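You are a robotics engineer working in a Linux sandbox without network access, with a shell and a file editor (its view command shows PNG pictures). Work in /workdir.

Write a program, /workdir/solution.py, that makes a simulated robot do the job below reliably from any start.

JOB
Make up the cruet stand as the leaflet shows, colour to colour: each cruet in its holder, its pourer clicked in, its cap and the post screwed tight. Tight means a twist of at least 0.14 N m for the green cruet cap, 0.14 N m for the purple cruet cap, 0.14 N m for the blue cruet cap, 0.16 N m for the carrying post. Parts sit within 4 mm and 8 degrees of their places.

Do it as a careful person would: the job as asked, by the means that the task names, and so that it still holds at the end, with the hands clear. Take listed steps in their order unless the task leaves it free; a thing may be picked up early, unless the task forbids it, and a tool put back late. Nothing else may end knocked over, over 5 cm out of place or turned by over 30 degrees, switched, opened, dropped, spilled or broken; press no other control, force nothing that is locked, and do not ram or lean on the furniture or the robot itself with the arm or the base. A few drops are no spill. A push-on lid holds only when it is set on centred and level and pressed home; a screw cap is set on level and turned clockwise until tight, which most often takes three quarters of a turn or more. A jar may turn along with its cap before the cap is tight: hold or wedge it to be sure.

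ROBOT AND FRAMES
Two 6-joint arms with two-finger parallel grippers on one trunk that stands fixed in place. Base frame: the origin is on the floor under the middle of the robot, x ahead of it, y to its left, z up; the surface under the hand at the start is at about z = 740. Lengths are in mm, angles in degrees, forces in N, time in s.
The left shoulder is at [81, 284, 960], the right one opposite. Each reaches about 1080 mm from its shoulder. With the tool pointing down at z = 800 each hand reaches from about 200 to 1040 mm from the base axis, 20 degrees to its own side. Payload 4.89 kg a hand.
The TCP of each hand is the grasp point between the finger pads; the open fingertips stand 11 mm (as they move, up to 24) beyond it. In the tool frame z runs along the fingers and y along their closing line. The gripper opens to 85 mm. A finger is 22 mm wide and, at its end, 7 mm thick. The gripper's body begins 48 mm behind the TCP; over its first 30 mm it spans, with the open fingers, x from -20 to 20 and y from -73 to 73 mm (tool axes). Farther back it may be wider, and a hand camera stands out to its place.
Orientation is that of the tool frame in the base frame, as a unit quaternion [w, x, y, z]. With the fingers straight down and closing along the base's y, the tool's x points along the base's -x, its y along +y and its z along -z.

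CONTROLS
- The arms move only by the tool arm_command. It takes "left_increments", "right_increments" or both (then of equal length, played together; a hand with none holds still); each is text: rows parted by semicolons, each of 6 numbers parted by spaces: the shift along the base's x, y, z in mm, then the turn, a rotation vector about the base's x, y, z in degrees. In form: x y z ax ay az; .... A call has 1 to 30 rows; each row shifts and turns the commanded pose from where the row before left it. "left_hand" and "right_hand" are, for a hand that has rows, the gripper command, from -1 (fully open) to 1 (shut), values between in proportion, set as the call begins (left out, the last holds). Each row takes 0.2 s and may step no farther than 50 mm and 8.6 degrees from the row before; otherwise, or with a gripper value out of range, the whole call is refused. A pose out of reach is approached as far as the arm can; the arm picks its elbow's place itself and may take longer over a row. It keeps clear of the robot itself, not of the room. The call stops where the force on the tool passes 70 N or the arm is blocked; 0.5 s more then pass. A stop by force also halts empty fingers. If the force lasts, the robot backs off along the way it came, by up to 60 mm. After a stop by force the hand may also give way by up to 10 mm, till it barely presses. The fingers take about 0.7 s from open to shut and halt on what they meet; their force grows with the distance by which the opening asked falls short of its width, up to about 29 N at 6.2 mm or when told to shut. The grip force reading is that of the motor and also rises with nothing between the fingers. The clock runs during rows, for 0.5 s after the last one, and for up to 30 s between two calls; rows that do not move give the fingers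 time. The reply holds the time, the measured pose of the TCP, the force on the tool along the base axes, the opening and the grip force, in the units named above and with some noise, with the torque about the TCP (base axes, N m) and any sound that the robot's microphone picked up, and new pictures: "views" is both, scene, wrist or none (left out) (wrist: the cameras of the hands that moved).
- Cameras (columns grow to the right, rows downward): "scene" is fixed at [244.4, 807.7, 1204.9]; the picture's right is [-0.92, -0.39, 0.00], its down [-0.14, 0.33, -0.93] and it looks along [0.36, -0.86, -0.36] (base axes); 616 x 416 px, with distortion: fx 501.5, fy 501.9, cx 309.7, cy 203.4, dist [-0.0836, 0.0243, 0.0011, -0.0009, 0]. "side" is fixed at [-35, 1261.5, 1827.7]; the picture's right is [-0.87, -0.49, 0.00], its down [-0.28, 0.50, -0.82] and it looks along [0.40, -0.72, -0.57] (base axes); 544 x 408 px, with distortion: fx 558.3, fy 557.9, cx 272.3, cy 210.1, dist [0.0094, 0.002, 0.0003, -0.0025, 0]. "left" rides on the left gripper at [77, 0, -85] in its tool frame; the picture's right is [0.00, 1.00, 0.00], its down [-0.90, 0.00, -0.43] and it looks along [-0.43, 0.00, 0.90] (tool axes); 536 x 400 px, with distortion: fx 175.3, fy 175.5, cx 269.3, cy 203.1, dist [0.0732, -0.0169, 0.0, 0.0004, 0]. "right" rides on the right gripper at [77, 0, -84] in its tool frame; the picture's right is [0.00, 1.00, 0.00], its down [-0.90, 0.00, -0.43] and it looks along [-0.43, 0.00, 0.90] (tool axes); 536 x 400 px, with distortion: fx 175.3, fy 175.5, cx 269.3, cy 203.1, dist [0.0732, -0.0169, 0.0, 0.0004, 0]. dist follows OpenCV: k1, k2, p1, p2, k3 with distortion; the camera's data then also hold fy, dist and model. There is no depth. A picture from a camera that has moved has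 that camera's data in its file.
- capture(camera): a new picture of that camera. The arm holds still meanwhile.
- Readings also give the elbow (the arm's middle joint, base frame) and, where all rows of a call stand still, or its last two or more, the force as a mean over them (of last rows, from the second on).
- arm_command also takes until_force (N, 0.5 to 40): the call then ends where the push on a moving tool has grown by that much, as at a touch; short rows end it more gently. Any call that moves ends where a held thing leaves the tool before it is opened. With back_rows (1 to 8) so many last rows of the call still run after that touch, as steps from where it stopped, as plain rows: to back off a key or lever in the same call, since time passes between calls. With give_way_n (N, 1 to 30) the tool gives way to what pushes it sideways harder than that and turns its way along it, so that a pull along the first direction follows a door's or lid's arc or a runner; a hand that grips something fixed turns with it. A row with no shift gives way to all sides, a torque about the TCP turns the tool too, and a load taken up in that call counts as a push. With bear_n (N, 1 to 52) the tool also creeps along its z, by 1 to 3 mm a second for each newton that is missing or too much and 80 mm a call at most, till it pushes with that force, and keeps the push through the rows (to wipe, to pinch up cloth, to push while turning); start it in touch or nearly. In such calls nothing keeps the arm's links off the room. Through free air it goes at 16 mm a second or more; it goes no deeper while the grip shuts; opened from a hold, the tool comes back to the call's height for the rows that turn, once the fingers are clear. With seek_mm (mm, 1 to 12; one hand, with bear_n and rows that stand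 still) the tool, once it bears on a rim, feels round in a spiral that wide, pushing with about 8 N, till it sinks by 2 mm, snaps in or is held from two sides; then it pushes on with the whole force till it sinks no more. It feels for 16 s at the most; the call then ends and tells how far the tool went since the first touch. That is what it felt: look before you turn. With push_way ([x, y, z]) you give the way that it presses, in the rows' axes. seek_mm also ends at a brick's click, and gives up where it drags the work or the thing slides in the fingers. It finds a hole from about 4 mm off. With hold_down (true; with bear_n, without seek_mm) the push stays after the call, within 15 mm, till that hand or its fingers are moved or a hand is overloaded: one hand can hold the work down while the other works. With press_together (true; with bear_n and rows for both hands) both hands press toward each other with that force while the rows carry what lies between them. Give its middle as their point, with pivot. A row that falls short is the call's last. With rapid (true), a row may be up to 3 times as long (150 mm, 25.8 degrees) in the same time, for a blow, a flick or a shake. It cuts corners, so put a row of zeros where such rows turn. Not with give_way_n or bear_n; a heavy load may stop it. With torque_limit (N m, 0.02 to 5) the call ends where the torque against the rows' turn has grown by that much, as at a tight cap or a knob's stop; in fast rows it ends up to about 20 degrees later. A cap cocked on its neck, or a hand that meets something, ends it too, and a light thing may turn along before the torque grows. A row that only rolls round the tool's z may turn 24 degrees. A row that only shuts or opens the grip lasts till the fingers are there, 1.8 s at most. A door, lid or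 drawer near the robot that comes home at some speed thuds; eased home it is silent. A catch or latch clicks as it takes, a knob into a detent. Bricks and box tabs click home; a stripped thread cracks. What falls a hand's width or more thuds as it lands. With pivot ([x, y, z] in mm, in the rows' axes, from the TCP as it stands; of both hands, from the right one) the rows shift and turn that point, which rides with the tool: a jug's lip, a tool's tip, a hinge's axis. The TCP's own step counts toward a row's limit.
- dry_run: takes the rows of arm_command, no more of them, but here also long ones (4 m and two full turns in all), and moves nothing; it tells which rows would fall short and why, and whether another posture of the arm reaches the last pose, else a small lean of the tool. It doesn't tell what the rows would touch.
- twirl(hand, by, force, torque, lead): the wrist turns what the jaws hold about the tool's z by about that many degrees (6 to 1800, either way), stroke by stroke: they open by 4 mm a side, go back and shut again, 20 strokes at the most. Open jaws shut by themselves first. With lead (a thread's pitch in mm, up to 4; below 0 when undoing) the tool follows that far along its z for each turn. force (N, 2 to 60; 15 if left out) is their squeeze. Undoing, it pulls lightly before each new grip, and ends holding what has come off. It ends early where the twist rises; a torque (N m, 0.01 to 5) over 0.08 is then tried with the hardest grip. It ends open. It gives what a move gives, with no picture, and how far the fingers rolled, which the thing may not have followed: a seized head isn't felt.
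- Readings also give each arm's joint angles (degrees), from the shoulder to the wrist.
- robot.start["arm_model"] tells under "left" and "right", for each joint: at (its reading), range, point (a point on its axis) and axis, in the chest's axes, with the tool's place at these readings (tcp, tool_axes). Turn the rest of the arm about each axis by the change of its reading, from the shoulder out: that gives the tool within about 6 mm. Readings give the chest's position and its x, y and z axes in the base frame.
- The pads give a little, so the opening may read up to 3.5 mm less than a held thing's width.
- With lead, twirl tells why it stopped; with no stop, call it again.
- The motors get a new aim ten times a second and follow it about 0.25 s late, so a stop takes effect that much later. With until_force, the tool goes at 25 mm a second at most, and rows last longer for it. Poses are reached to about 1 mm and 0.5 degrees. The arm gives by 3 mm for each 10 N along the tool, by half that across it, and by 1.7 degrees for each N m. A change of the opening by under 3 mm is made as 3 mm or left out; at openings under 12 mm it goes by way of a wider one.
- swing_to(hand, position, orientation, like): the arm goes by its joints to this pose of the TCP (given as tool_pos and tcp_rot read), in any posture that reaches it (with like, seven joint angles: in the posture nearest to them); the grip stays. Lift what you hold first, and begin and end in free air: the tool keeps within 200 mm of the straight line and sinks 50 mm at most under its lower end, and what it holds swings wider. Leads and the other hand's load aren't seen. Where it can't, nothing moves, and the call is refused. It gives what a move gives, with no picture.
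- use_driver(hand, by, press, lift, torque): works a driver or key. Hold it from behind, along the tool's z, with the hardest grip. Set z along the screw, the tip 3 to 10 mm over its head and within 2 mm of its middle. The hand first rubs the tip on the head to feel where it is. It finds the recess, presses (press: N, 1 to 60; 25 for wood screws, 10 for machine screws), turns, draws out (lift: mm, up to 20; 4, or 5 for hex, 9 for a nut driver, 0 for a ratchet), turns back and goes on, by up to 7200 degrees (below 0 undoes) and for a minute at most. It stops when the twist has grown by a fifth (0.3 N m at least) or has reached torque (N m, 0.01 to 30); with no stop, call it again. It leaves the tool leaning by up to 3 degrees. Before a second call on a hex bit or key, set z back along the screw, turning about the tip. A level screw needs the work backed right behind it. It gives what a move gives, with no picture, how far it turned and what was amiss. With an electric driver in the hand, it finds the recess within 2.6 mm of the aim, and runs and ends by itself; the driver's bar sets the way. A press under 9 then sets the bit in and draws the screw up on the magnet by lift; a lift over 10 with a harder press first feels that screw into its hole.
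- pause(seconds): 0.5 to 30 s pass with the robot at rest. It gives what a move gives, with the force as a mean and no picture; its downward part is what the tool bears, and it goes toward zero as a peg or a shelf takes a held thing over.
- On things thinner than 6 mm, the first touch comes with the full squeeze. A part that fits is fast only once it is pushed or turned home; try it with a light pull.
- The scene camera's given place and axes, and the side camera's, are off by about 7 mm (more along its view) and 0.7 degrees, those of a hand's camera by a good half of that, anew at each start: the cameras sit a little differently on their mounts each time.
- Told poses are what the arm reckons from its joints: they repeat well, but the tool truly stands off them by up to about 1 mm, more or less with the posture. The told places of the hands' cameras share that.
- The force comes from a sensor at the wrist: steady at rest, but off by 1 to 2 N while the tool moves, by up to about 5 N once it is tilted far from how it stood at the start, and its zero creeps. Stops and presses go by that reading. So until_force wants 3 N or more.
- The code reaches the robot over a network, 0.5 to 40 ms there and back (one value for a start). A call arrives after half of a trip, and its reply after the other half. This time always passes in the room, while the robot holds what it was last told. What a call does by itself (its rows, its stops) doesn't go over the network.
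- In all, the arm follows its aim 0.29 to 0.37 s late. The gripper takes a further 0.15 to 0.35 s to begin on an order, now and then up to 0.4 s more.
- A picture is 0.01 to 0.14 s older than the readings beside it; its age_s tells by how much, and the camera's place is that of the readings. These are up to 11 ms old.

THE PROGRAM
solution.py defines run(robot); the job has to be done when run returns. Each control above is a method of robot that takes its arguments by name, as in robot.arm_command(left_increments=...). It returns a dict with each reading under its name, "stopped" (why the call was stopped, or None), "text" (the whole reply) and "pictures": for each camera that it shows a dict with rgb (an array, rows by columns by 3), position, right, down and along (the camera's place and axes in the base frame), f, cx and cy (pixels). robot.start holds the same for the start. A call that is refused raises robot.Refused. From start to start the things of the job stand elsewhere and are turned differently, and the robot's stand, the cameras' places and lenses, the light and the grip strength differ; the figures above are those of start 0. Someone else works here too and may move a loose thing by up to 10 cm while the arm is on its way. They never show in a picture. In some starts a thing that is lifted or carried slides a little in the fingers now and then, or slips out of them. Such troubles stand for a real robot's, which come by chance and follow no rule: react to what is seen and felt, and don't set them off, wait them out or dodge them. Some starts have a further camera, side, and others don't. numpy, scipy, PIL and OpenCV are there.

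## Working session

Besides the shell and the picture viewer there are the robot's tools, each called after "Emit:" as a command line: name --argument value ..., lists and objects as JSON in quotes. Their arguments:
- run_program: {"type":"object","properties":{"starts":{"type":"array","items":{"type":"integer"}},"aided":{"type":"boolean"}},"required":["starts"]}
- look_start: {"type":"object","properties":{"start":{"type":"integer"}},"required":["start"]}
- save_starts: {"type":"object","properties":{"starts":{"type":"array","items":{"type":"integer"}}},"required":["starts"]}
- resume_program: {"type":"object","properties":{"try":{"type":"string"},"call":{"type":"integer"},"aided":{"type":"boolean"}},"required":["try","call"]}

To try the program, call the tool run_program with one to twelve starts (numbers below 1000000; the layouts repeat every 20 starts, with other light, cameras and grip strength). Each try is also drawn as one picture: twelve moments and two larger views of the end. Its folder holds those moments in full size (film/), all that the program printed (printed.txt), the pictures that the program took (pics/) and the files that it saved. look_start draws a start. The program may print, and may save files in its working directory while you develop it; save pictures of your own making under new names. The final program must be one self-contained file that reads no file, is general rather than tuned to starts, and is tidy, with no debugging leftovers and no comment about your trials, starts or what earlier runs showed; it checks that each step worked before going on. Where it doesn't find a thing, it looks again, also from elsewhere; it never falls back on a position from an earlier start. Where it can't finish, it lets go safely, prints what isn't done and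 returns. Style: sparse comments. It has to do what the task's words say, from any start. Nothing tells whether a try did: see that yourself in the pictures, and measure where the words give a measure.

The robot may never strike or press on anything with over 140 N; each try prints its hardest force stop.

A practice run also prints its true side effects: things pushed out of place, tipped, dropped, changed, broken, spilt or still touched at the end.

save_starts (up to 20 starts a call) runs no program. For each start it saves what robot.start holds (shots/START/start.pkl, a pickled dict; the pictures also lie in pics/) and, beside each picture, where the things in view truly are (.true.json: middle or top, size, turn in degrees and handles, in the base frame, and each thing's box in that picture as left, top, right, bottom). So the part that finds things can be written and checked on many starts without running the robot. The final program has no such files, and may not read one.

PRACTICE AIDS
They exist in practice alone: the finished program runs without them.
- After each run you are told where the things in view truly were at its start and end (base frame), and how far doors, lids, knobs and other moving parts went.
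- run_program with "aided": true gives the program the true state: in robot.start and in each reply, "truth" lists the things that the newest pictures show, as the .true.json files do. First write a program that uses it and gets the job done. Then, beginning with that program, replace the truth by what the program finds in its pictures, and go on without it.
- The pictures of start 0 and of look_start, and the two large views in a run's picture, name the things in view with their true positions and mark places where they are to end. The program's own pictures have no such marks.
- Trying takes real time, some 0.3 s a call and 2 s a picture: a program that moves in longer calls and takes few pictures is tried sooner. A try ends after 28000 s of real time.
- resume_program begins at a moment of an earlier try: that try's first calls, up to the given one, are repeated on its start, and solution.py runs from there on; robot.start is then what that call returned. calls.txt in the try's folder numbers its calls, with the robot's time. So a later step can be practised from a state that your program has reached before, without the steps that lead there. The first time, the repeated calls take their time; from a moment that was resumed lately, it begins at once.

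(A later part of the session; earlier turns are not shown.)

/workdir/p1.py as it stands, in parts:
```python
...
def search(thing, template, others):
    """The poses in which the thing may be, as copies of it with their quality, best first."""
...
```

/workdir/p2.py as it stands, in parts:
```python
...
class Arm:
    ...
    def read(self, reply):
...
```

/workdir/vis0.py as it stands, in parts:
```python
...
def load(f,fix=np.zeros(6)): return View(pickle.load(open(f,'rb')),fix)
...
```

```bash
cd /workdir && for s in 100 111; do echo "=== $s"; n=$(grep -n TROUBLE runs/012_start$s/log.txt | head -1 | cut -d: -f1); sed -n "$((n-48)),$((n+26))p" runs/012_start$s/log.txt | grep -v "fit stand" | cut -c1-200; done
```

```text
=== 100
 334.9       fit blue pourer [62] q 0.86 moved [ 0.5 -1.3  0. ] rot [0. 0. 0.] err [-0.3 -0.7 -0.3] tilt 89/90
 337.7   feel False at [ 411.7 -163.   766.9] from goal [-0.3  0.6  0.2] F [-1.6 -0.8 -0.1]
 337.7       fit blue pourer [63] q 0.70 moved [ 0.7 -1.6  0. ] rot [0. 0. 0.] err [-0.1 -1.  -0.3] tilt 89/90
 337.7       fit blue pourer [60, 61, 63] q 0.75 moved [ 0.7 -0.2 -0.7] rot [0. 0. 0.] err [-0.1  0.5 -1. ] tilt 89/90
 339.8       fit-held blue pourer [64] q 0.00 moved [0. 0. 0.] rot [0. 0. 0.] err [ 0.1  0.5 -1. ] tilt 89/90
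 339.8   took blue pourer right yaw 89 tilt 40 w 22.8 load [-8.9 -0.1 28.3] call 220
 341.3       fit-held blue pourer [65] q 0.92 moved [-0.3  0.   0.3] rot [0. 0. 0.] err [ 0.1  0.5 -0.8] tilt 89/90
 341.3       fit-held blue pourer [65] q 0.92 moved [-0.3  0.   0.3] rot [0. 0. 0.] err [ 0.1  0.5 -0.8] tilt 89/90
 341.3       fit-held blue pourer [65] q 0.92 moved [-0.4  0.   0.4] rot [-0.  -0.3 -0. ] err [ 0.1  0.6 -0.8] tilt 90/90
 349.6   feel True at [ 407.5 -133.3  765.1] from goal [-0.4  0.8 30.4] F [-0.3 -0.7  0.1]
 361.0     search blue pourer [66, 67] q 0.81 alt 0.71 err [ 0.1  0.  -0.6] tilt 0/0 cpu 0.2
 361.0       fit orange tray [66, 67] q 0.90 moved [-0.  -0.9  0. ] rot [ 0.   0.  -0.1] err [1.1 2.2 0. ] tilt 0/0
 363.4       fit blue pourer [68] q 0.76 moved [0.4 0.1 0. ] rot [0. 0. 0.] err [ 0.5  0.2 -0.6] tilt 0/0
 365.8   feel False at [ 407.9 -147.7  773.5] from goal [ 0.8  0.3 -0.4] F [-0.9 -0.2  0.6]
 365.8       fit blue pourer [69] q 0.74 moved [-0.2 -0.   0. ] rot [0. 0. 0.] err [-0.1 -0.  -0.6] tilt 0/0
 365.8       fit blue pourer [66, 67, 69] q 0.80 moved [-0.4  0.   0.6] rot [0. 0. 0.] err [-0.3  0.1 -0. ] tilt 0/0
 367.3       fit-held blue pourer [70] q 0.47 moved [0.9 0.8 2.1] rot [0. 0. 0.] err [-1.2  1.1 -2.1] tilt 0/0
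 367.3   took blue pourer right yaw 0 tilt 0 w 22.8 load [ 1.1 -0.  33.1] call 241
 374.3       fit-held blue pourer [71] q 0.92 moved [ 0.   0.  -2.9] rot [0. 0. 0.] err [-1.1  0.9  1.2] tilt 0/0
 374.3       fit-held blue pourer [71] q 0.92 moved [ 0.   0.  -2.8] rot [0. 0. 0.] err [-1.1  0.9  1.2] tilt 0/0
 374.3       fit-held blue pourer [71] q 0.91 moved [-0.4  0.  -2.1] rot [-0.  -0.3 -0. ] err [-0.6  0.9  0.4] tilt 0/0
 374.3   aim [706.5  67.4 890.5] yaw 0 tilt -0 load err [-0.2  0.1  3.3] tilt 0/0 base err [-0.7  0.4 -0.2] tilt 0/0
 377.8   feel True at [707.5  67.9 895.2] from goal [ 2.3  0.8 20.7] F [-1.  -1.5  1.6]
 380.1       fit-held blue pourer [72] q 0.97 moved [ 0.   0.  -0.1] rot [0. 0. 0.] err [-1.   0.4  1.4] tilt 0/0
 380.1       fit-held blue pourer [72] q 0.97 moved [ 0.   0.  -0.1] rot [0. 0. 0.] err [-1.   0.4  1.3] tilt 0/0
 380.1       fit-held blue pourer [72] q 0.97 moved [-0.   0.  -0.1] rot [ 0.  0. -0.] err [-1.   0.4  1.3] tilt 0/0
 380.1   aim [706.5  67.4 890.5] yaw 0 tilt -0 load err [-0.2 -0.4  3.4] tilt 0/0 base err [-0.7  0.4 -0.2] tilt 0/0
 383.4   feel True at [708.   67.1 895.1] from goal [-1.  -0.2 20.6] F [-1.1 -0.5  1.2]
 387.6   feel True at [707.8  69.3 895.5] from goal [ 0.4  0.3 21. ] F [-0.9 -0.7  1.5]
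 391.3   feel True at [705.8  69.5 902.8] from goal [ 0.7  0.3 28.3] F [-0.3  0.2  2.1]
 395.4   feel True at [705.   67.7 895.5] from goal [ 0.9  0.4 21. ] F [ 0.5 -1.   3.2]
 399.1   feel True at [704.6  65.4 902.2] from goal [-1.8 -0.6 27.7] F [-0.1  0.5  0.8]
 403.3   feel True at [707.6  66.4 895.3] from goal [ 0.2  1.2 20.8] F [-0.2  0.5  2.3]
 405.5       fit-held blue pourer [73] q 0.90 moved [0.  0.  0.4] rot [0. 0. 0.] err [-1.5  0.3  0.9] tilt 0/2
 405.5       fit-held blue pourer [73] q 0.90 moved [0.  0.  0.4] rot [0. 0. 0.] err [-1.5  0.3  0.9] tilt 0/2
 405.5       fit-held blue pourer [73] q 0.89 moved [ 0.5 -0.  -0.3] rot [-0.  -0.8  0. ] err [-2.   0.3  1.6] tilt 0/2
 405.5   aim [706.5  67.4 890.9] yaw -0 tilt -0 load err [-0.6 -0.5  2.9] tilt 0/2 base err [-0.7  0.4 -0.2] tilt 0/0
 408.8   feel True at [710.6  66.7 895.8] from goal [-0.7 -1.4 20.9] F [-0.7  0.2  2.1]
 412.6   feel True at [710.4  71.4 903. ] from goal [ 1.   1.3 28.1] F [ 0.  -0.4  1.4]
 416.1   feel True at [706.4  71.5 903. ] from goal [-1.2 -1.  28.1] F [-1.1 -0.3  0.8]
 419.6   feel True at [703.5  70.3 902.8] from goal [ 0.2 -0.3 27.9] F [0.  0.  0.9]
 423.1   feel True at [702.1  67.2 902.6] from goal [-0.1 -0.7 27.7] F [-0.4  0.   1.6]
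 426.7   feel True at [703.   64.3 902.7] from goal [-0.9 -0.  27.8] F [-0.1  0.   0.6]
 430.2   feel True at [706.5  63.1 902.7] from goal [ 0.1  0.  27.8] F [-0.5  0.1  1.4]
 433.8   feel True at [709.3  64.6 902.7] from goal [-0.6  0.4 27.8] F [-0.4 -0.2  1.7]
 434.8 TROUBLE the blue pourer does not go in call 293
 445.6   feel True at [ 409.5 -149.3  773.7] from goal [ 0.3  0.7 33.8] F [-0.9 -0.1  1.2]
 454.0     search blue pourer [74, 75] q 0.81 alt 0.70 err [-0.4  0.1 -0.1] tilt 0/0 cpu 0.2
 454.0       fit orange tray [74, 75] q 0.96 moved [ 0.1 -1.2  0. ] rot [0. 0. 0.] err [1.1 1.  0. ] tilt 0/0
 457.1       fit blue pourer [76] q 0.77 moved [0.6 0.  0. ] rot [0. 0. 0.] err [ 0.2  0.1 -0.1] tilt 0/0
 459.6   feel False at [ 407.6 -148.9  773.9] from goal [-0.  -0.  -0.5] F [-0.2  0.   0.3]
 459.6       fit blue pourer [77] q 0.86 moved [0.2 0.1 0. ] rot [0. 0. 0.] err [-0.2  0.2 -0.1] tilt 0/0
 459.6       fit blue pourer [74, 75, 77] q 0.83 moved [-0.1  0.1  0.4] rot [0. 0. 0.] err [-0.5  0.2  0.2] tilt 0/0
 461.5       fit-held blue pourer [78] q 0.62 moved [1.  0.2 2.3] rot [0. 0. 0.] err [-1.5  0.3 -2.1] tilt 0/0
 461.5   took blue pourer right yaw 0 tilt 0 w 22.8 load [-0.1  0.  33.2] call 312
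 468.7       fit-held blue pourer [79] q 0.95 moved [-0.  -0.  -4.1] rot [0. 0. 0.] err [-1.7 -0.3  2.5] tilt 0/0
 468.7       fit-held blue pourer [79] q 0.95 moved [ 0.  -0.  -4.1] rot [0. 0. 0.] err [-1.7 -0.3  2.5] tilt 0/0
 468.7       fit-held blue pourer [79] q 0.97 moved [-1.5  0.  -1.4] rot [-0.  -0.7 -0. ] err [-0.2 -0.3 -0.2] tilt 0/0
 468.7   aim [705.2  67.4 889.4] yaw 0 tilt -0 load err [-0.7 -0.5  4.8] tilt 0/0 base err [-0.7  0.4 -0.2] tilt 0/0
 472.2   feel True at [705.5  67.2 895.4] from goal [-0.5  0.1 22. ] F [-0.4  0.2  2.2]
 474.4       fit-held blue pourer [80] q 0.94 moved [-0.  -0.   0.6] rot [0. 0. 0.] err [-1.2 -0.2  2.4] tilt 0/0
 474.4       fit-held blue pourer [80] q 0.94 moved [0.  0.  0.6] rot [0. 0. 0.] err [-1.2 -0.2  2.4] tilt 0/0
 474.4       fit-held blue pourer [80] q 0.94 moved [-0.1  0.   0.9] rot [ 0.  -0.9 -0. ] err [-1.1 -0.2  2.1] tilt 0/0
 474.4   aim [705.2  67.4 890. ] yaw 0 tilt -0 load err [-0.2 -0.4  4.7] tilt 0/0 base err [-0.7  0.4 -0.2] tilt 0/0
 477.6   feel True at [706.4  67.2 895.4] from goal [-1.3 -0.3 21.4] F [-1.2 -0.2  2.2]
 481.8   feel True at [706.2  69.3 896. ] from goal [ 0.6 -0.3 22. ] F [-1.9 -1.3  1.5]
 485.9   feel True at [704.7  68.9 895.9] from goal [ 1.4  0.  21.9] F [ 0.8 -1.5  1.8]
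 489.5   feel True at [702.5  68.3 903.1] from goal [-1.1  1.5 29.1] F [-1.   0.1  1.2]
 493.5   feel True at [704.8  66.2 895.3] from goal [ 0.9  1.  21.3] F [-0.5 -0.3  2.5]
 497.7   feel True at [705.6  65.8 895.3] from goal [-1.  -0.7 21.3] F [-0.9  0.8  1.7]
=== 111
 345.9       fit blue pourer [63] q 0.77 moved [ 0.6 -1.9  0. ] rot [0. 0. 0.] err [-0.1 -1.1 -0.3] tilt 90/90
 348.7   feel False at [ 465.8 -158.5  767. ] from goal [0.3 0.9 0.3] F [ 0.7 -0.6  0.5]
 348.7       fit blue pourer [64] q 0.72 moved [ 0.6 -2.3  0. ] rot [0. 0. 0.] err [-0.  -1.5 -0.3] tilt 90/90
 348.7       fit blue pourer [61, 62, 64] q 0.80 moved [ 0.6 -0.2 -0.9] rot [0. 0. 0.] err [-0.   0.7 -1.2] tilt 90/90
 350.7       fit-held blue pourer [65] q 0.71 moved [-0.   0.4  0.2] rot [0. 0. 0.] err [-0.7  0.8 -0.3] tilt 90/90
 350.7   took blue pourer right yaw 90 tilt 40 w 22.8 load [-8.5  0.  28.3] call 230
 352.1       fit-held blue pourer [66] q 0.95 moved [-0.  -0.   0.1] rot [0. 0. 0.] err [-1.1  0.6 -0.9] tilt 90/90
 352.1       fit-held blue pourer [66] q 0.95 moved [-0.  -0.   0.1] rot [0. 0. 0.] err [-1.1  0.6 -0.9] tilt 90/90
 352.1       fit-held blue pourer [66] q 0.95 moved [-0.   0.   0.1] rot [-0.  -0.7  0. ] err [-1.1  0.6 -1. ] tilt 91/90
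 360.4   feel True at [ 470.  -133.7  764. ] from goal [ 0.5  0.  30.8] F [ 0.8  1.7 -0.4]
 371.6     search blue pourer [67, 68] q 0.85 alt 0.76 err [-0.3  0.9 -0.8] tilt 0/0 cpu 0.2
 371.6       fit orange tray [67, 68] q 0.59 moved [0.4 0.6 0. ] rot [0.  0.  0.4] err [4.9 2.4 0. ] tilt 0/0
 374.5       fit blue pourer [69] q 0.77 moved [0.1 0.2 0. ] rot [0. 0. 0.] err [-0.2  1.  -0.8] tilt 0/0
 376.9   feel False at [ 469.7 -147.6  773.9] from goal [0.1 0.5 0.2] F [0.8 0.2 0.6]
 376.9       fit blue pourer [70] q 0.87 moved [-0.1 -0.1  0. ] rot [0. 0. 0.] err [-0.4  0.8 -0.8] tilt 0/0
 376.9       fit blue pourer [67, 68, 70] q 0.86 moved [-0.2  0.   0.3] rot [0. 0. 0.] err [-0.6  0.9 -0.5] tilt 0/0
 378.9       fit-held blue pourer [71] q 0.54 moved [ 1.  -0.2  2.5] rot [0. 0. 0.] err [-1.5  0.3 -2.9] tilt 0/1
 378.9   took blue pourer right yaw 0 tilt 0 w 22.8 load [ 0.4 -0.1 33.8] call 251
 385.1       fit-held blue pourer [72] q 0.55 moved [-0.  -0.  -3.3] rot [0. 0. 0.] err [-1.9 -0.1  0.4] tilt 0/1
 385.1       fit-held blue pourer [72] q 0.53 moved [-0.   0.  -3.4] rot [0. 0. 0.] err [-1.9 -0.1  0.5] tilt 0/1
 385.1       fit-held blue pourer [72] q 0.63 moved [-0.9 -0.  -1.9] rot [ 0.  -1.8  0. ] err [-1.  -0.1 -1. ] tilt 1/1
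 385.1   aim [737.4 -75.6 889.9] yaw 0 tilt -0 load err [-0.9  0.1  2.9] tilt 0/1 base err [-1.1  0.3 -1.1] tilt 0/0
 388.5   feel True at [738.1 -75.9 895.2] from goal [ 0.9 -0.6 21.3] F [-0.2 -0.5  2.5]
 390.7       fit-held blue pourer [73] q 0.51 moved [-0.  -0.  -0.2] rot [0. 0. 0.] err [-2.  -0.2  1.3] tilt 0/1
 390.7       fit-held blue pourer [73] q 0.51 moved [ 0.   0.  -0.1] rot [0. 0. 0.] err [-2.  -0.2  1.3] tilt 0/1
 390.7       fit-held blue pourer [73] q 0.57 moved [ 0.   0.  -0.6] rot [-0.   0.1 -0. ] err [-2.  -0.2  1.7] tilt 0/1
 390.7   aim [737.4 -75.6 889.8] yaw 0 tilt -0 load err [-1.   0.   3.8] tilt 0/1 base err [-1.1  0.3 -1.1] tilt 0/0
 393.9   feel True at [739.5 -75.7 895.5] from goal [-0.4  0.3 21.7] F [-0.1 -0.6  1.8]
 398.0   feel True at [738.5 -73.7 895.6] from goal [ 0.4  0.5 21.8] F [-0.1 -0.8  0.8]
 401.6   feel True at [736.4 -72.8 902.8] from goal [ 0.1  1.5 29. ] F [-0.4  0.   1.1]
 405.1   feel True at [734.9 -75.4 902.6] from goal [-0.8  0.2 28.8] F [0.  0.2 0.8]
 409.0   feel True at [736.9 -77.1 895.6] from goal [ 0.8 -0.1 21.8] F [1.7 0.9 2.9]
 413.2   feel True at [737.9 -77.2 895.3] from goal [-0.9 -1.2 21.5] F [-0.1  0.2  1.8]
 415.4       fit-held blue pourer [74] q 0.63 moved [-0.   0.   0.2] rot [0. 0. 0.] err [-2.  -0.5  1. ] tilt 0/3
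 415.4       fit-held blue pourer [74] q 0.62 moved [ 0.  -0.   0.5] rot [0. 0. 0.] err [-2.  -0.5  0.7] tilt 0/3
 415.4       fit-held blue pourer [74] q 0.65 moved [ 0.4  0.  -0. ] rot [ 0.  -1.3  0. ] err [-2.3 -0.5  1.3] tilt 1/3
 415.4   aim [737.4 -75.6 889.9] yaw 0 tilt -0 load err [-1.  -0.2  3.5] tilt 0/3 base err [-1.1  1.3 -1.1] tilt 0/0
 418.0   feel True at [742.1 -76.4 903. ] from goal [ 0.8 -1.6 29.1] F [-0.2 -0.3  2. ]
 421.4   feel True at [740.6 -72.4 903. ] from goal [ 0.3  0.2 29.1] F [ 0.4 -0.3  1.2]
 424.8   feel True at [737.3 -71.5 902.9] from goal [-0.5 -0.6 29. ] F [ 0.2 -0.1  1.2]
 428.2   feel True at [734.6 -72.3 902.8] from goal [ 0.3  0.4 28.9] F [ 0.4 -0.2  1.2]
 431.5   feel True at [732.4 -75.7 902.7] from goal [-1.5 -0.8 28.8] F [0.2 0.2 1.9]
 434.9   feel True at [734.7 -78.1 902.5] from goal [ 0.4  1.  28.6] F [0.4 0.2 0.9]
 438.4   feel True at [737.3 -80.2 902.5] from goal [-0.3 -0.5 28.6] F [0.4 0.  1.6]
 441.8   feel True at [740.7 -78.9 902.8] from goal [ 0.1 -0.5 28.9] F [ 0.  -0.3  1. ]
 442.8 TROUBLE the blue pourer does not go in call 303
 452.4   feel True at [ 470.9 -149.6  773.7] from goal [ 1.   0.3 34.8] F [-0.1 -0.4  1.1]
 460.6     search blue pourer [75, 76] q 0.87 alt 0.76 err [-1.1  1.5 -0.3] tilt 0/0 cpu 0.2
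 460.6       fit orange tray [75, 76] q 0.66 moved [ 0.7 -0.3  0. ] rot [ 0.   0.  -0.4] err [5.6 2.1 0. ] tilt 0/0
 463.0       fit blue pourer [77] q 0.80 moved [0.2 0.  0. ] rot [0. 0. 0.] err [-1.   1.5 -0.3] tilt 0/0
 465.4   feel False at [ 469.7 -148.8  773.5] from goal [-0.2 -0.3 -0.7] F [ 0.7 -0.1  0.5]
 465.4       fit blue pourer [78] q 0.81 moved [ 0.2 -0.4  0. ] rot [0. 0. 0.] err [-1.   1.1 -0.3] tilt 0/0
 465.4       fit blue pourer [75, 76, 78] q 0.83 moved [ 0.1 -0.2  0. ] rot [0. 0. 0.] err [-1.1  1.3 -0.3] tilt 0/0
 467.4       fit-held blue pourer [79] q 0.84 moved [-0.1  0.9 -0.3] rot [0. 0. 0.] err [-1.   1.2 -0. ] tilt 0/0
 467.4   took blue pourer right yaw 0 tilt 0 w 22.8 load [ 0.2  0.  33.8] call 322
 473.7       fit-held blue pourer [80] q 0.96 moved [ 0. -0. -0.] rot [0. 0. 0.] err [-1.1  1.4  0.1] tilt 0/0
 473.7       fit-held blue pourer [80] q 0.96 moved [-0.  -0.  -0.1] rot [0. 0. 0.] err [-1.1  1.4  0.1] tilt 0/0
 473.7       fit-held blue pourer [80] q 0.96 moved [-0.  -0.  -0.1] rot [-0.   0.2 -0. ] err [-1.1  1.4  0.2] tilt 0/0
 473.7   aim [737.1 -75.7 893.2] yaw 0 tilt 0 load err [-1.2  0.5 -0.1] tilt 0/0 base err [-1.1  1.3 -1.1] tilt 0/0
 477.1   feel True at [736.7 -76.5 894.9] from goal [-1.  -1.6 17.7] F [ 0.3 -0.5  2.3]
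 483.2   feel True at [736.6 -76.  903.6] from goal [-0.   0.6 10.4] F [ 0.4 -0.3  1.6]
 488.2     heard: snap
 490.0   clicked at 26 N
 495.5       fit blue pourer [81, 82] q 0.84 moved [0.3 0.1 2.2] rot [0. 0. 0.] err [-0.8  1.4  0.2] tilt 0/0
 495.5 MOUNT blue cap call 343
 504.7     search blue cap [83, 84] q 0.72 alt 0.30 err [ 0.   1.2 -1.9] tilt 0/0 cpu 0.2
 504.7       fit green cap [83, 84] q 0.88 moved [-0.5 -0.9 -0.7] rot [0. 0. 0.] err [ 0.1  0.5 -2.4] tilt 0/0
 504.7       fit purple cap [83, 84] q 0.87 moved [-0.4  0.2 -0.3] rot [0. 0. 0.] err [-0.2  1.1 -1.5] tilt 0/0
 504.7       fit orange tray [83, 84] q 0.56 moved [-5.6 -0.9  0. ] rot [ 0.   0.  -0.9] err [0.1 1.2 0. ] tilt 0/0
 507.0       fit blue cap [85] q 0.62 moved [0.1 0.  0. ] rot [0. 0. 0.] err [ 0.1  1.2 -1.9] tilt 0/0
 509.6   feel False at [ 699.7 -245.7  782.2] from goal [-0.3  0.1  0.1] F [0.5 0.2 0.6]
```

```bash
cd /workdir && cat > st1.py <<'E'
import re,sys,glob,numpy as np,collections
np.set_printoptions(precision=1,suppress=True,linewidth=200)
def vec(s): return np.array([float(x) for x in s.split()])
R=collections.defaultdict(list)
for f in sorted(glob.glob(sys.argv[1]+'*/log.txt')):
    L=open(f).read().splitlines()
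    for i,l in enumerate(L):
        m=re.search(r'took (.*?) (left|right) yaw (\S+) tilt (\S+)',l)
        if not m or 'tilt 40' in l: continue
        name=m.group(1)
        ref=re.search(r'q (\S+) moved \[(.*?)\].*err \[(.*?)\] tilt (\d+)',L[i-1])
        if not ref or int(ref.group(4))>45: continue
        for j in range(i+1,min(i+12,len(L))):
            if 'TROUBLE' in L[j] or 'took' in L[j]: break
            if 'fit-held' in L[j]:
                a=re.search(r'q (\S+) moved \[(.*?)\].*err \[(.*?)\]',L[j+1])
                k=[x for x in L[j:j+12] if ' aim ' in x]
                if a and k:
                    e=vec(re.search(r'load err \[(.*?)\]',k[0]).group(1))
                    R[name.split()[-1]].append((f[14:17],name[:6],float(ref.group(1)),vec(ref.group(2)),float(a.group(1)),vec(a.group(2))[2],vec(a.group(3))[2],e))
                break
for k,v in R.items():
    print(k,len(v))
    A=np.array([[x[2],*x[3],x[4],x[5],x[6],x[7][2]] for x in v])
    print('  cols qref refx refy refz q moved abs_err diff_err')
    print('  mean',A.mean(0).round(2).tolist());print('  std ',A.std(0).round(2).tolist());print('  min ',A.min(0).tolist());print('  max ',A.max(0).tolist())
    for x in v:
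        if abs(x[5])>1.8 or abs(x[7][2])>2 or abs(x[6])>2.5: print('    ',*x)
E
python st1.py runs/012 | cut -c1-160 | head -90
```

```text
cruet 36
  cols qref refx refy refz q moved abs_err diff_err
  mean [0.74, 0.28, -0.09, -0.72, 0.74, -0.19, 0.83, 0.12]
  std  [0.03, 0.37, 0.75, 0.75, 0.05, 1.0, 1.41, 1.26]
  min  [0.68, -0.4, -1.5, -2.8, 0.64, -2.3, -1.7, -2.5]
  max  [0.84, 1.3, 1.0, 0.3, 0.88, 1.9, 4.5, 2.5]
     100 purple 0.72 [ 0.4  0.3 -1.3] 0.72 1.7 -0.9 [-0.6 -0.3 -2.2]
     102 purple 0.74 [ 0.3 -0.3 -0.7] 0.72 1.3 -1.7 [ 0.9 -0.6 -2.4]
     110 purple 0.72 [ 0.6 -1.5 -0.8] 0.73 -1.7 3.3 [-0.6  0.2  2.5]
     111 purple 0.73 [ 0.7  0.7 -1.4] 0.71 1.9 -1.1 [ 0.5  0.7 -2.5]
     112 purple 0.7 [ 1.3 -0.4 -2.8] 0.67 -2.3 4.5 [-0.6  1.4  1.8]
     112 green  0.72 [ 1.  -0.5 -2.1] 0.7 -1.2 2.8 [-1.3  1.1  0.7]
     84/ green  0.84 [ 0.7  0.8 -1.9] 0.64 -1.4 4.0 [-0.1 -0.3  2.1]
     85/ purple 0.73 [ 0.7 -1.  -1.8] 0.7 -0.9 2.6 [-1.4 -0.8  0.8]
pourer 85
  cols qref refx refy refz q moved abs_err diff_err
  mean [0.69, 0.13, -0.07, 0.32, 0.82, -0.21, 0.13, 0.44]
  std  [0.14, 0.27, 0.58, 0.65, 0.12, 1.19, 0.96, 1.38]
  min  [0.44, -0.3, -1.3, -0.6, 0.47, -4.1, -2.3, -2.0]
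  max  [0.95, 1.0, 1.1, 2.5, 0.99, 2.0, 2.5, 4.8]
     100 blue p 0.47 [0.9 0.8 2.1] 0.92 -2.8 1.2 [-0.2  0.1  3.3]
     100 blue p 0.62 [1.  0.2 2.3] 0.95 -4.1 2.5 [-0.7 -0.5  4.8]
     107 blue p 0.54 [0.7 0.6 1.7] 0.53 -1.8 0.7 [-0.4 -0.2  2.7]
     108 purple 0.84 [0.1 0.3 0.3] 0.86 2.0 -2.3 [ 0.  -0.8 -2. ]
     111 blue p 0.54 [ 1.  -0.2  2.5] 0.53 -3.4 0.5 [-0.9  0.1  2.9]
     112 blue p 0.6 [0.9 0.4 2.1] 0.73 -3.0 1.4 [0.  0.2 3.5]
     112 blue p 0.59 [0.9 0.6 2.2] 0.58 -3.2 1.4 [-0.   0.   3.6]
     114 green  0.63 [-0.2  0.9 -0.2] 0.74 1.9 -1.7 [-0.1  0.8 -1.9]
     83/ blue p 0.54 [0.7 0.4 1.7] 0.64 -2.4 1.0 [-0.9  1.1  2.7]
     84/ blue p 0.55 [0.2 0.4 0.6] 0.94 -0.8 1.9 [-0.1  0.6  2.5]
     85/ blue p 0.57 [0.7 0.3 1.6] 0.58 -3.1 1.0 [0.7 0.9 2.6]
cap 31
  cols qref refx refy refz q moved abs_err diff_err
  mean [0.55, -0.1, -0.21, -0.18, 0.53, 0.54, -1.48, -1.21]
  std  [0.19, 0.19, 0.65, 0.21, 0.1, 2.09, 2.31, 0.93]
  min  [0.0, -0.4, -1.7, -0.7, 0.24, -0.5, -11.0, -3.8]
  max  [0.77, 0.3, 1.4, 0.2, 0.69, 9.8, 0.9, 1.0]
     102 green  0.64 [ 0.1  0.  -0.7] 0.43 9.8 -11.0 [ 1.7  0.5 -3.8]
     102 purple 0.69 [-0.2  0.4 -0.1] 0.43 6.7 -8.3 [ 0.3  0.1 -1.5]
     108 blue c 0.44 [-0.2 -0.3 -0.3] 0.48 0.8 -2.6 [ 1.3 -0.9 -3. ]
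     108 purple 0.63 [ 0.   0.5 -0.4] 0.6 0.7 -1.9 [ 0.4 -0.8 -2.3]
     110 green  0.68 [-0.1 -1.  -0.2] 0.6 0.1 -2.3 [ 1.1  0.5 -2.4]
post 11
  cols qref refx refy refz q moved abs_err diff_err
  mean [0.54, -0.42, -0.01, -0.72, 0.53, -0.08, 1.32, 0.98]
  std  [0.1, 0.36, 0.34, 0.28, 0.12, 1.22, 1.34, 0.98]
  min  [0.41, -1.0, -0.8, -1.2, 0.37, -1.8, -0.8, -0.7]
  max  [0.69, 0.3, 0.7, -0.3, 0.78, 2.8, 3.5, 2.4]
     114 post 0.56 [ 0.  -0.1 -1.1] 0.69 -1.2 3.5 [-0.8  0.1  2.4]
     84/ post 0.52 [-0.8  0.  -0.4] 0.4 2.8 -0.8 [0.4 0.4 1.7]
     93/ post 0.5 [-0.1 -0.1 -0.9] 0.78 -0.3 3.1 [-0.9  0.2  2.2]
```

```bash
cd /workdir && for s in 85 102 93; do echo "=== $s"; n=$(grep -n TROUBLE runs/012_start$s/log.txt | head -1 | cut -d: -f1); sed -n "$((n-4)),$((n+6))p" runs/012_start$s/log.txt | cut -c1-200; done; cat slide.py | head -30; python slide.py runs/012_start{93,84,85,100,102,111,112,114} | tail -40
```

```text
=== 85
 168.6       fit green cruet [32] q 0.77 moved [0.7 0.  0. ] rot [0. 0. 0.] err [-0.3 -1.9 -0.3] tilt 0/0
 168.6       fit green cruet [29, 30, 32] q 0.74 moved [0.3 0.  0.5] rot [0. 0. 0.] err [-0.7 -1.8  0.2] tilt 0/0
 170.7       fit-held green cruet [33] q 0.73 moved [ 0.7 -1.  -1.6] rot [0. 0. 0.] err [-1.5 -1.5  1.8] tilt 0/0
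 170.7   took green cruet left yaw -5 tilt 0 w 44.8 load [ 1.2 -0.  77.4] call 101
 172.9 TROUBLE the green cruet left the fingers call 102
 174.5    TRUTH light soy cruet [731.0, 210.0, 800.0] -> [731.0, 210.0, 819.0] 0
 175.8    TRUTH light soy cruet [731.0, 210.0, 819.0] -> [731.0, 210.0, 848.0] 0
 177.4    TRUTH light soy cruet [731.0, 210.0, 848.0] -> [821.0, 203.0, 766.0] 90
 180.3     search green cruet [34, 35] q 0.85 alt 0.29 err [-1.5 -1.5  1.5] tilt 89/90 cpu 0.7
 188.5     search green cruet [36, 37] q 0.87 alt 0.13 err [-0.5 -1.8  0.6] tilt 89/90 cpu 0.5
 188.5       fit post [36, 37] q 0.00 moved [0. 0. 0.] rot [0. 0. 0.] err [-0.3 -1.1 -1.1] tilt 0/0
=== 102
 337.7       fit-held blue pourer [65] q 0.76 moved [ 0.1  0.  -0.8] rot [0. 0. 0.] err [ 0.4 -1.  -0.8] tilt 89/90
 337.7       fit-held blue pourer [65] q 0.77 moved [ 0.1 -0.  -0.8] rot [0. 0. 0.] err [ 0.4 -1.  -0.8] tilt 89/90
 337.7       fit-held blue pourer [65] q 0.72 moved [ 0.1 -0.  -0.8] rot [-0.   0.3 -0. ] err [ 0.4 -1.  -0.8] tilt 89/90
 339.9     stopped: stopped in row 9 (right hand): the held thing left the tool; the commanded pose is now the measured one
 339.9 TROUBLE the blue pourer left the fingers call 221
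 341.5    TRUTH blue pourer [394.0, -174.0, 752.0] -> [389.0, -174.0, 752.0] 90
 349.6     search blue pourer [66, 67] q 0.87 alt 0.61 err [ 0.4  0.2 -1.5] tilt 89/90 cpu 0.2
 354.3     search blue pourer [68, 69] q 0.81 alt 0.53 err [ 0.   0.5 -1. ] tilt 89/90 cpu 0.2
 359.6       fit blue pourer [70] q 0.79 moved [ 0.5 -0.3  0. ] rot [0. 0. 0.] err [ 0.6  0.2 -1. ] tilt 89/90
 362.4   feel False at [ 388.8 -184.6  766.3] from goal [-0.5  0.2  0.3] F [-0.7 -2.1  0.7]
 362.4       fit blue pourer [71] q 0.72 moved [ 0.4 -1.3  0. ] rot [0. 0. 0.] err [ 0.5 -0.8 -1. ] tilt 89/90
=== 93
 512.2       fit purple cap [82, 83] q 0.87 moved [-0.2 -0.2 -0. ] rot [0. 0. 0.] err [-0.   1.1 -0.7] tilt 0/0
 512.2       fit orange tray [82, 83] q 0.68 moved [-0.2  0.1  0. ] rot [ 0.   0.  -0.2] err [0.6 0.7 0. ] tilt 0/0
 515.3    TRUTH green cruet cap [800.0, -315.0, 764.0] -> [745.0, -353.0, 764.0] 0
 515.3       fit green cap [84] q 0.00 moved [0. 0. 0.] rot [0. 0. 0.] err [57.2 40.  -1.3] tilt 0/0
 515.3 TROUBLE the green cap is no longer where it was call 302
 516.9    TRUTH green cruet cap [743.0, -354.0, 764.0] -> [726.0, -366.0, 764.0] 0
 523.1     search green cap [85, 86] q 0.70 alt 0.31 err [ 0.5  0.5 -1.1] tilt 0/0 cpu 0.2
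 528.6     search green cap [87, 88] q 0.69 alt 0.42 err [ 0.5  0.8 -1.2] tilt 0/0 cpu 0.2
 528.6       fit purple cap [87, 88] q 0.82 moved [0.  0.3 0. ] rot [0. 0. 0.] err [-0.   1.4 -0.6] tilt 0/0
 528.6       fit orange tray [87, 88] q 0.72 moved [-0.6  0.5  0. ] rot [0.  0.  0.3] err [-0.   1.1  0. ] tilt 0/0
 531.4       fit green cap [89] q 0.69 moved [-0.  -0.1  0. ] rot [0. 0. 0.] err [ 0.5  0.8 -1.2] tilt 0/0
import sys,glob,pickle,numpy as np
from off import tname
np.set_printoptions(precision=1,suppress=True,linewidth=180)
for D in sys.argv[1:]:
    prev=None; ref=None; out=[]
    for f in sorted(glob.glob(D+'/s*.pkl')):
        d=pickle.load(open(f,'rb')); p,R,w=d['hand']; T={t['name']:t for t in d['truth'] or []}
        if d['load'] and tname(d['load']) in T:
            if not prev['load']:
                t={t['name']:t for t in prev['truth']}.get(tname(d['load'])); ref=t and ((t['centre']-prev['hand'][0])@prev['hand'][1],t['tilt'])
            t=T[tname(d['load'])]
            if ref:
                e=(t['centre']-p)@R-ref[0]
                if abs(e[0])>1.6 or abs(e[2])>1.6 or abs(t['tilt']-ref[1])>2: out.append('%s#%s %s t%d'%(d['load'],f[-7:-4],e,t['tilt']))
        prev=d
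    print(D,out)
runs/012_start93 ['blue pourer#059 [ 0.3  2.2 -0.9] t93']
runs/012_start84 []
runs/012_start85 []
runs/012_start100 []
runs/012_start102 []
runs/012_start111 ['blue pourer#074 [-0.3  1.7  0.6] t3']
runs/012_start112 ['blue pourer#082 [-0.2 -1.4  2.8] t1']
runs/012_start114 []
```

```bash
cd /workdir && for s in 83 107 110; do echo "=== $s"; grep -n "stopped:" runs/012_start$s/log.txt | grep -v "left the tool" | cut -c1-200; done; n=$(grep -n "stopped:" runs/012_start107/log.txt | grep -v "left the tool" | head -1 | cut -d: -f1); sed -n "$((n-14)),$((n+3))p" runs/012_start107/log.txt | cut -c1-180; python - <<'E'
import pickle,numpy as np
def calls(run):
    f=open(run+'/calls.pkl','rb')
    while True:
        try: yield pickle.load(f)
        except EOFError: return
for n,k,a,r,aim in calls('runs/012_start85'):
    if 99<=n<=106: print(n,k,{x:(y if len(str(y))<60 else str(y)[:60]+'..%d'%y.count(';')) for x,y in a.items()},r['left_tool_pos'],r['left_gripper_width'],r['left_force'],r['stopped'])
for n,k,a,r,aim in calls('runs/012_start107'):
    if 136<=n<=152: print(n,k,r['right_tool_pos'],r['right_gripper_width'],r['right_grip_force'],r['right_force'],r['stopped'] and r['stopped'][:40])
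E
```

```text
=== 83
151: 355.8     stopped: stopped in row 4 (right hand): the force on the tool passed its limit at 78 N (the readings are from after the stop); the commanded pose is now the me
162: 438.3     stopped: stopped in row 3 (right hand): the force on the tool passed its limit at 76 N (the readings are from after the stop); the commanded pose is now the me
164: 451.9     stopped: stopped in row 3 (right hand): the force on the tool passed its limit at 76 N (the readings are from after the stop); the commanded pose is now the me
384:1030.4     stopped: the twist at the wrist rose to the torque asked for
=== 107
139: 375.1     stopped: stopped in row 4 (right hand): the force on the tool passed its limit at 74 N (the readings are from after the stop); the commanded pose is now the me
385:1077.8     stopped: the twist at the wrist rose to the torque asked for
406:1189.6     stopped: the twist at the wrist rose to the torque asked for
431:1363.6     stopped: the twist at the wrist rose to the torque asked for
=== 110
179: 545.0     stopped: stopped in row 8 (right hand): the force on the tool passed its limit at 77 N (the readings are from after the stop); the commanded pose is now the me
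394:1104.5     stopped: the twist at the wrist rose to the torque asked for
415:1218.4     stopped: the twist at the wrist rose to the torque asked for
438:1392.4     stopped: the twist at the wrist rose to the torque asked for
 275.0       fit stand [51] q 0.69 moved [ 0.4 -0.3  0. ] rot [ 0.   0.  -0.3] err [ 0.4 -1.4 -0.5] tilt 0/0
 275.0   aim [570.3 -13.3 893.5] yaw 30 tilt 0 load err [-0.6 -0.7 -1. ] tilt 0/0 base err [ -1.3  -0.6 -20. ] tilt 0/0
 283.4     heard: pop
 283.4   feel True at [573.2 -13.  914.5] from goal [ 0.7  0.3 37. ] F [-1.4 -1.4  0.8]
 298.4   feel True at [573.4 -11.3 912.8] from goal [ 2.   0.1 35.3] F [-1.9 -1.2  2.1]
 313.6   feel True at [571.5 -12.4 912.8] from goal [ 2.3 -1.  35.3] F [ 0.5 -1.5  0.7]
 328.9   feel True at [570.8 -12.8 912.9] from goal [ 2.7  0.5 35.4] F [-0.6 -0.8  0.2]
 343.9   feel True at [571.1 -13.4 912.7] from goal [ 1.9  1.9 35.2] F [-1.3  0.1  0.7]
 358.8   feel True at [572.5 -13.8 913.1] from goal [ 1.1  1.5 35.6] F [-1.7  0.3  2.4]
 366.7       fit-held green pourer [52] q 0.91 moved [ 0.   0.  -0.2] rot [0. 0. 0.] err [ 0.3 -1.2 -1.3] tilt 0/0
 366.7       fit-held green pourer [52] q 0.90 moved [-0.  -0.  -0.2] rot [0. 0. 0.] err [ 0.3 -1.2 -1.3] tilt 0/0
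 366.7       fit-held green pourer [52] q 0.96 moved [ 0.1 -0.  -0.4] rot [ 0.  -2.7 -0. ] err [ 0.1 -1.3 -1.1] tilt 3/0
 366.7       fit stand [52] q 0.68 moved [0.7 0.  0. ] rot [ 0.   0.  -0.3] err [ 0.7 -1.1 -0.5] tilt 0/0
 366.7   aim [570.3 -13.3 893.2] yaw 30 tilt 0 load err [-0.2 -0.6 -1.6] tilt 0/0 base err [ -1.3  -0.6 -20. ] tilt 0/0
 375.1     stopped: stopped in row 4 (right hand): the force on the tool passed its limit at 74 N (the readings are from after the stop); the commanded pose is now the me
 375.1   feel True at [575.7 -12.  913.4] from goal [ 1.   1.3 36.2] F [-2.  -1.2  2.7]
 390.1   feel True at [574.9 -10.  912.6] from goal [ 1.5  0.2 35.4] F [-0.8 -1.5  2.8]
 405.2   feel True at [569.6  -7.6 912. ] from goal [-0.7  1.3 34.8] F [-1.3 -1.9  2.4]
100 arm_command {'left_hand': 1.0, 'left_increments': '0.000 0.000 0.000 0.000 0.000 0.000'} [734.3, 209.4, 821.1] 44.8 [-0.6, -1.2, -0.1] None
102 arm_command {'left_increments': '0.000 0.000 14.091 0.000 0.000 0.000;0.000 0.000 14.091 0.00..2'} [734.1, 209.3, 850.6] 38.4 [-0.9, -0.4, 3.1] None
103 arm_command {'left_increments': '-0.012 0.001 7.500 0.000 0.000 0.000;-0.012 0.001 7.500 0.00..4'} [733.8, 209.2, 879.3] 24.8 [-0.5, 0.0, -2.7] None
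104 arm_command {'left_increments': '0.000 0.000 15.310 0.000 0.000 0.000;0.000 0.000 15.310 0.00..2'} [734.0, 209.3, 909.2] 24.8 [0.3, 0.2, -2.1] None
105 arm_command {'left_hand': -0.6235294117647059, 'left_increments': '-3.737 -12.429 0.000 -0.417 -4.983 1.366;-3.737 -12.429 0.00..4'} [718.9, 160.0, 909.7] 69.2 [0.8, 0.2, -0.4] None
137 arm_command [570.6, -14.0, 913.3] 22.7 28.7 [-0.4, -0.1, -1.1] None
139 arm_command [570.6, -14.3, 907.9] 22.7 28.9 [-0.1, -1.1, -0.1] None
140 arm_command [570.9, -13.4, 895.1] 22.7 28.9 [-0.1, -0.5, 0.8] stopped in row 8 (right hand): the force
141 arm_command [570.8, -13.5, 895.1] 40.3 0.0 [0.1, -0.8, -0.3] None
142 arm_command [570.7, -13.9, 919.8] 40.3 0.0 [0.0, 0.4, -1.8] None
143 arm_command [569.7, -14.3, 917.7] 14.3 0.0 [0.3, -0.3, -0.3] None
144 arm_command [569.9, -13.9, 903.6] 14.3 0.2 [0.2, -0.4, 1.0] stopped in row 8 (right hand): the force
145 arm_command [570.1, -13.9, 903.4] 14.3 0.5 [-0.4, -1.3, 6.2] None
146 arm_command [570.3, -13.6, 903.2] 14.3 0.7 [-2.1, -2.0, 13.2] None
147 arm_command [570.6, -13.3, 903.3] 14.3 0.0 [-3.3, -2.7, 19.8] None
148 arm_command [570.4, -13.4, 903.2] 14.8 0.2 [-2.8, -2.7, 23.6] None
149 arm_command [570.4, -13.6, 900.8] 24.9 7.5 [-5.3, -2.8, 29.3] None
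150 arm_command [569.6, -14.2, 918.3] 13.7 0.2 [-0.3, 0.1, -1.4] stopped in row 5 (right hand): the held 
151 arm_command [570.0, -14.3, 948.5] 13.7 0.0 [-0.6, -0.3, -0.6] None
152 arm_command [555.1, -63.5, 948.6] 46.8 0.1 [-0.2, -0.2, -0.7] None
```

```bash
cd /workdir && cat > clk.py <<'E'
import pickle,numpy as np,sys,glob
def calls(run):
    f=open(run+'/calls.pkl','rb')
    while True:
        try: yield pickle.load(f)
        except EOFError: return
if __name__=='__main__':
  for run in sorted(glob.glob(sys.argv[1]+'*')):
    C=list(calls(run)); out=[]
    for i,(n,k,a,r,aim) in enumerate(C):
        for side in ('left','right'):
            if k=='arm_command' and abs(a.get(side+'_hand',9)-(1-14/42.5))<1e-3:
                s=[]
                for n2,k2,a2,r2,_ in C[i+2:i+14]:
                    f=r2[side+'_force']
                    if r2[side+'_tool_pos'][2]>910: break
                    s.append('%.0f/%.0f'%(f[2],r2[side+'_gripper_width']))
                out.append(side[0]+' '+' '.join(s[-3:])+' (%.0f,%.0f)'%tuple(C[i+1+len(s)][3][side+'_force'][:2]))
    print(run[5:],' | '.join(out[:3]))
E
python clk.py runs/011; python clk.py runs/012
```

```text
011_start63 r 18/14 24/14 27/14 (-3,-1) | r 13/14 19/15 23/15 (-3,0) | r 6/14 12/14 17/14 (-3,-1)
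011_start64 r 11/14 16/14 20/14 (-3,-2) | r 11/14 17/14 21/14 (-3,-2) | r 15/14 20/14 22/14 (-4,-2)
011_start66 r 6/14 12/14 16/14 (-1,-1) | r 5/14 11/14 16/14 (-3,-1) | r 16/14 22/14 26/15 (-4,-2)
011_start69 r 13/14 20/14 23/14 (-4,-2) | r 17/14 23/14 28/14 (-4,-4) | r 6/14 12/14 17/14 (-3,-2)
011_start73 r 10/14 16/14 20/14 (-4,-2) | r 12/14 18/14 22/15 (-4,-0) | r 10/14 16/14 19/14 (-2,-3)
011_start81 r 12/14 18/14 24/14 (-3,-1) | r 13/14 18/14 24/15 (-3,-0) | r 24/15 27/15 31/15 (-5,-2)
012_start100 r 17/14 22/14 27/14 (-4,-4) | r 18/14 24/14 28/14 (-6,-3) | r 17/15 23/15 26/11 (-4,-3)
012_start102 r 14/14 20/14 24/14 (-5,-1) | r 18/14 24/14 29/15 (-3,-2) | r 21/14 28/15 31/15 (-6,-2)
012_start107 r 20/14 24/15 29/25 (-5,-3) | r 13/14 19/14 23/13 (-2,-1) | r 12/14 18/14 23/14 (-3,-1)
012_start108 r 17/15 23/15 27/12 (-5,-3) | r 43/13 48/13 53/13 (-9,-4) | r 46/11 50/14 55/14 (-7,-5)
012_start110 r 11/14 17/14 19/15 (-2,-1) | r 17/14 21/15 28/13 (-4,-1) | r  (0,-0)
012_start111 r 6/14 12/14 16/14 (-1,-2) | r 7/14 13/14 19/14 (-4,-1) | r 17/14 23/14 26/14 (-3,-2)
012_start112 r 12/14 17/14 22/14 (-4,-3) | r 13/14 20/14 24/15 (-3,0) | r 18/15 22/15 26/15 (-3,-3)
012_start114 r 11/14 17/14 22/14 (-3,-0) | r 16/14 21/14 26/14 (-2,-0) | r 10/14 15/14 19/15 (-3,-0)
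012_start83 r 18/14 25/14 27/15 (-4,-2) | r 19/14 24/15 30/12 (-5,-4) | r  (-1,-0)
012_start84 r 11/14 16/14 20/14 (-4,-3) | r 6/14 11/14 15/14 (-1,-1) | r 10/14 15/14 18/14 (-2,-2)
012_start85 r  (-0,0) | r 11/14 17/14 21/14 (-4,-2) | r 9/14 14/14 18/15 (-3,-2)
012_start93 r 12/14 16/14 22/14 (-4,-2) | r 18/14 24/14 28/15 (-5,-2) | r 22/14 27/14 30/15 (-2,-2)
```

```bash
cd /workdir && sed -n 136,152p runs/012_start107/calls.txt | cut -c1-150; cat > solution.py <<'E'
import numpy as np
def run(robot):
    def go(dz, n=1, **k):
        r = robot.arm_command(right_increments=";".join(["0 0 %f 0 0 0" % (dz / n)] * n + ["0 0 0 0 0 0"]), **k)
        print(dz, r['right_tool_pos'], r['right_gripper_width'], r['right_grip_force'], r['right_force'], r['stopped'] and r['stopped'][:60], [l for l in r['text'].splitlines() if l.startswith('heard')])
        return r
    r = go(0)
    r = go(-15, 5, until_force=4)
    r = go(0, right_hand=1)
    r = go(0)
    for i in range(12):
        r = go(-3)
        if r['right_force'][2] > 52: break
    go(3*(i+1) - 2, 3)
    go(0, right_hand=0.3)
    go(30, 3)
E
```

```text
136 221.6 s capture
137 224.0 s arm_command
138 224.1 s capture
139 225.4 s arm_command
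140 227.6 s arm_command
141 228.8 s arm_command
142 230.3 s arm_command
143 231.3 s arm_command
144 233.4 s arm_command
145 234.4 s arm_command
146 235.4 s arm_command
147 236.5 s arm_command
148 237.5 s arm_command
149 239.4 s arm_command
150 240.8 s arm_command
151 242.4 s arm_command
152 244.5 s arm_command
```

Emit:
resume_program --try "012_start107" --call 143 --aided true

```text
start 107: the program ran to its end; ended at 251 s after 16 calls; force stops 0; side effects: none; picture: runs/013_start107/film.png
truly, at the start (base frame, mm): cruet stand middle [599.0, -62.0, 758.0], turned -89.0 degrees; light soy cruet middle [557.0, 143.0, 800.0], turned -89.0 degrees; dark soy cruet middle [555.0, 243.0, 800.0], turned -89.0 degrees; vinegar cruet middle [657.0, 144.0, 800.0], turned -89.0 degrees; green pourer middle [571.0, -233.0, 758.0], turned 85.0 degrees; green cruet cap middle [660.0, -308.0, 764.0], turned 85.0 degrees; purple pourer middle [566.0, -300.0, 758.0], turned 85.0 degrees; purple cruet cap middle [655.0, -376.0, 764.0], turned 85.0 degrees; blue pourer middle [465.0, -434.0, 751.0], turned -23.0 degrees; blue cruet cap middle [666.0, -240.0, 764.0], turned 85.0 degrees; carrying post middle [660.0, 249.0, 839.0], turned 91.0 degrees; orange tray middle [616.0, -304.0, 747.0], turned -95.0 degrees; cream tray middle [606.0, 193.0, 752.0], turned -89.0 degrees; leaflet middle [863.0, -98.0, 873.0], turned -87.0 degrees
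truly, at the end (base frame, mm): cruet stand middle [599.0, -62.0, 758.0], turned -89.0 degrees; light soy cruet middle [571.0, -13.0, 812.0], turned -59.0 degrees; dark soy cruet middle [571.0, -114.0, 812.0], turned -119.0 degrees; vinegar cruet middle [658.0, -62.0, 812.0], turned -89.0 degrees; green pourer middle [571.0, -13.0, 875.0], turned 115.0 degrees; green cruet cap middle [660.0, -308.0, 764.0], turned 85.0 degrees; purple pourer middle [566.0, -300.0, 758.0], turned 85.0 degrees; purple cruet cap middle [655.0, -376.0, 764.0], turned 85.0 degrees; blue pourer middle [465.0, -434.0, 751.0], turned -23.0 degrees; blue cruet cap middle [666.0, -240.0, 764.0], turned 85.0 degrees; carrying post middle [660.0, 249.0, 839.0], turned 91.0 degrees; cream tray middle [606.0, 193.0, 752.0], turned -89.0 degrees; leaflet middle [863.0, -98.0, 873.0], turned -87.0 degrees; orange tray middle [616.0, -304.0, 747.0], turned -95.0 degrees
0 [569.6, -14.3, 918.0] 14.3 0.1 [-0.1, -0.3, -0.2] None []
-15 [570.2, -14.0, 903.8] 14.3 0.1 [0.0, 0.7, 0.8] None []
0 [570.1, -13.7, 903.8] 10.9 29.0 [-0.9, 0.7, 3.0] None []
0 [570.1, -13.7, 903.8] 10.9 28.7 [-0.8, 0.7, 2.9] None []
-3 [570.3, -13.7, 903.8] 10.9 28.9 [-2.1, 0.8, 9.1] None []
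-3 [570.0, -13.3, 903.6] 10.9 29.0 [-2.2, -0.8, 13.3] None []
-3 [570.3, -13.3, 903.5] 10.9 28.6 [-4.3, -0.4, 19.7] None []
-3 [570.2, -13.4, 903.4] 10.9 28.3 [-3.8, 0.1, 25.4] None []
-3 [569.8, -13.1, 902.4] 10.9 28.9 [-5.5, -0.8, 30.3] None ['heard: snap']
-3 [570.0, -12.9, 902.3] 10.9 29.2 [-7.8, -2.9, 36.7] None []
-3 [570.1, -12.9, 902.3] 10.9 29.2 [-9.1, -3.6, 42.9] None []
-3 [570.0, -12.9, 902.2] 10.9 29.0 [-8.1, -3.1, 48.5] None []
-3 [570.0, -12.8, 902.2] 10.9 28.8 [-8.9, -3.5, 55.5] None []
25 [570.1, -13.1, 902.4] 10.9 28.4 [-1.3, 0.9, 4.5] None []
0 [570.0, -12.9, 902.4] 29.1 0.0 [0.3, -0.5, -0.3] None []
30 [570.3, -14.2, 931.5] 29.1 0.0 [-0.5, -0.5, -2.3] None []
```

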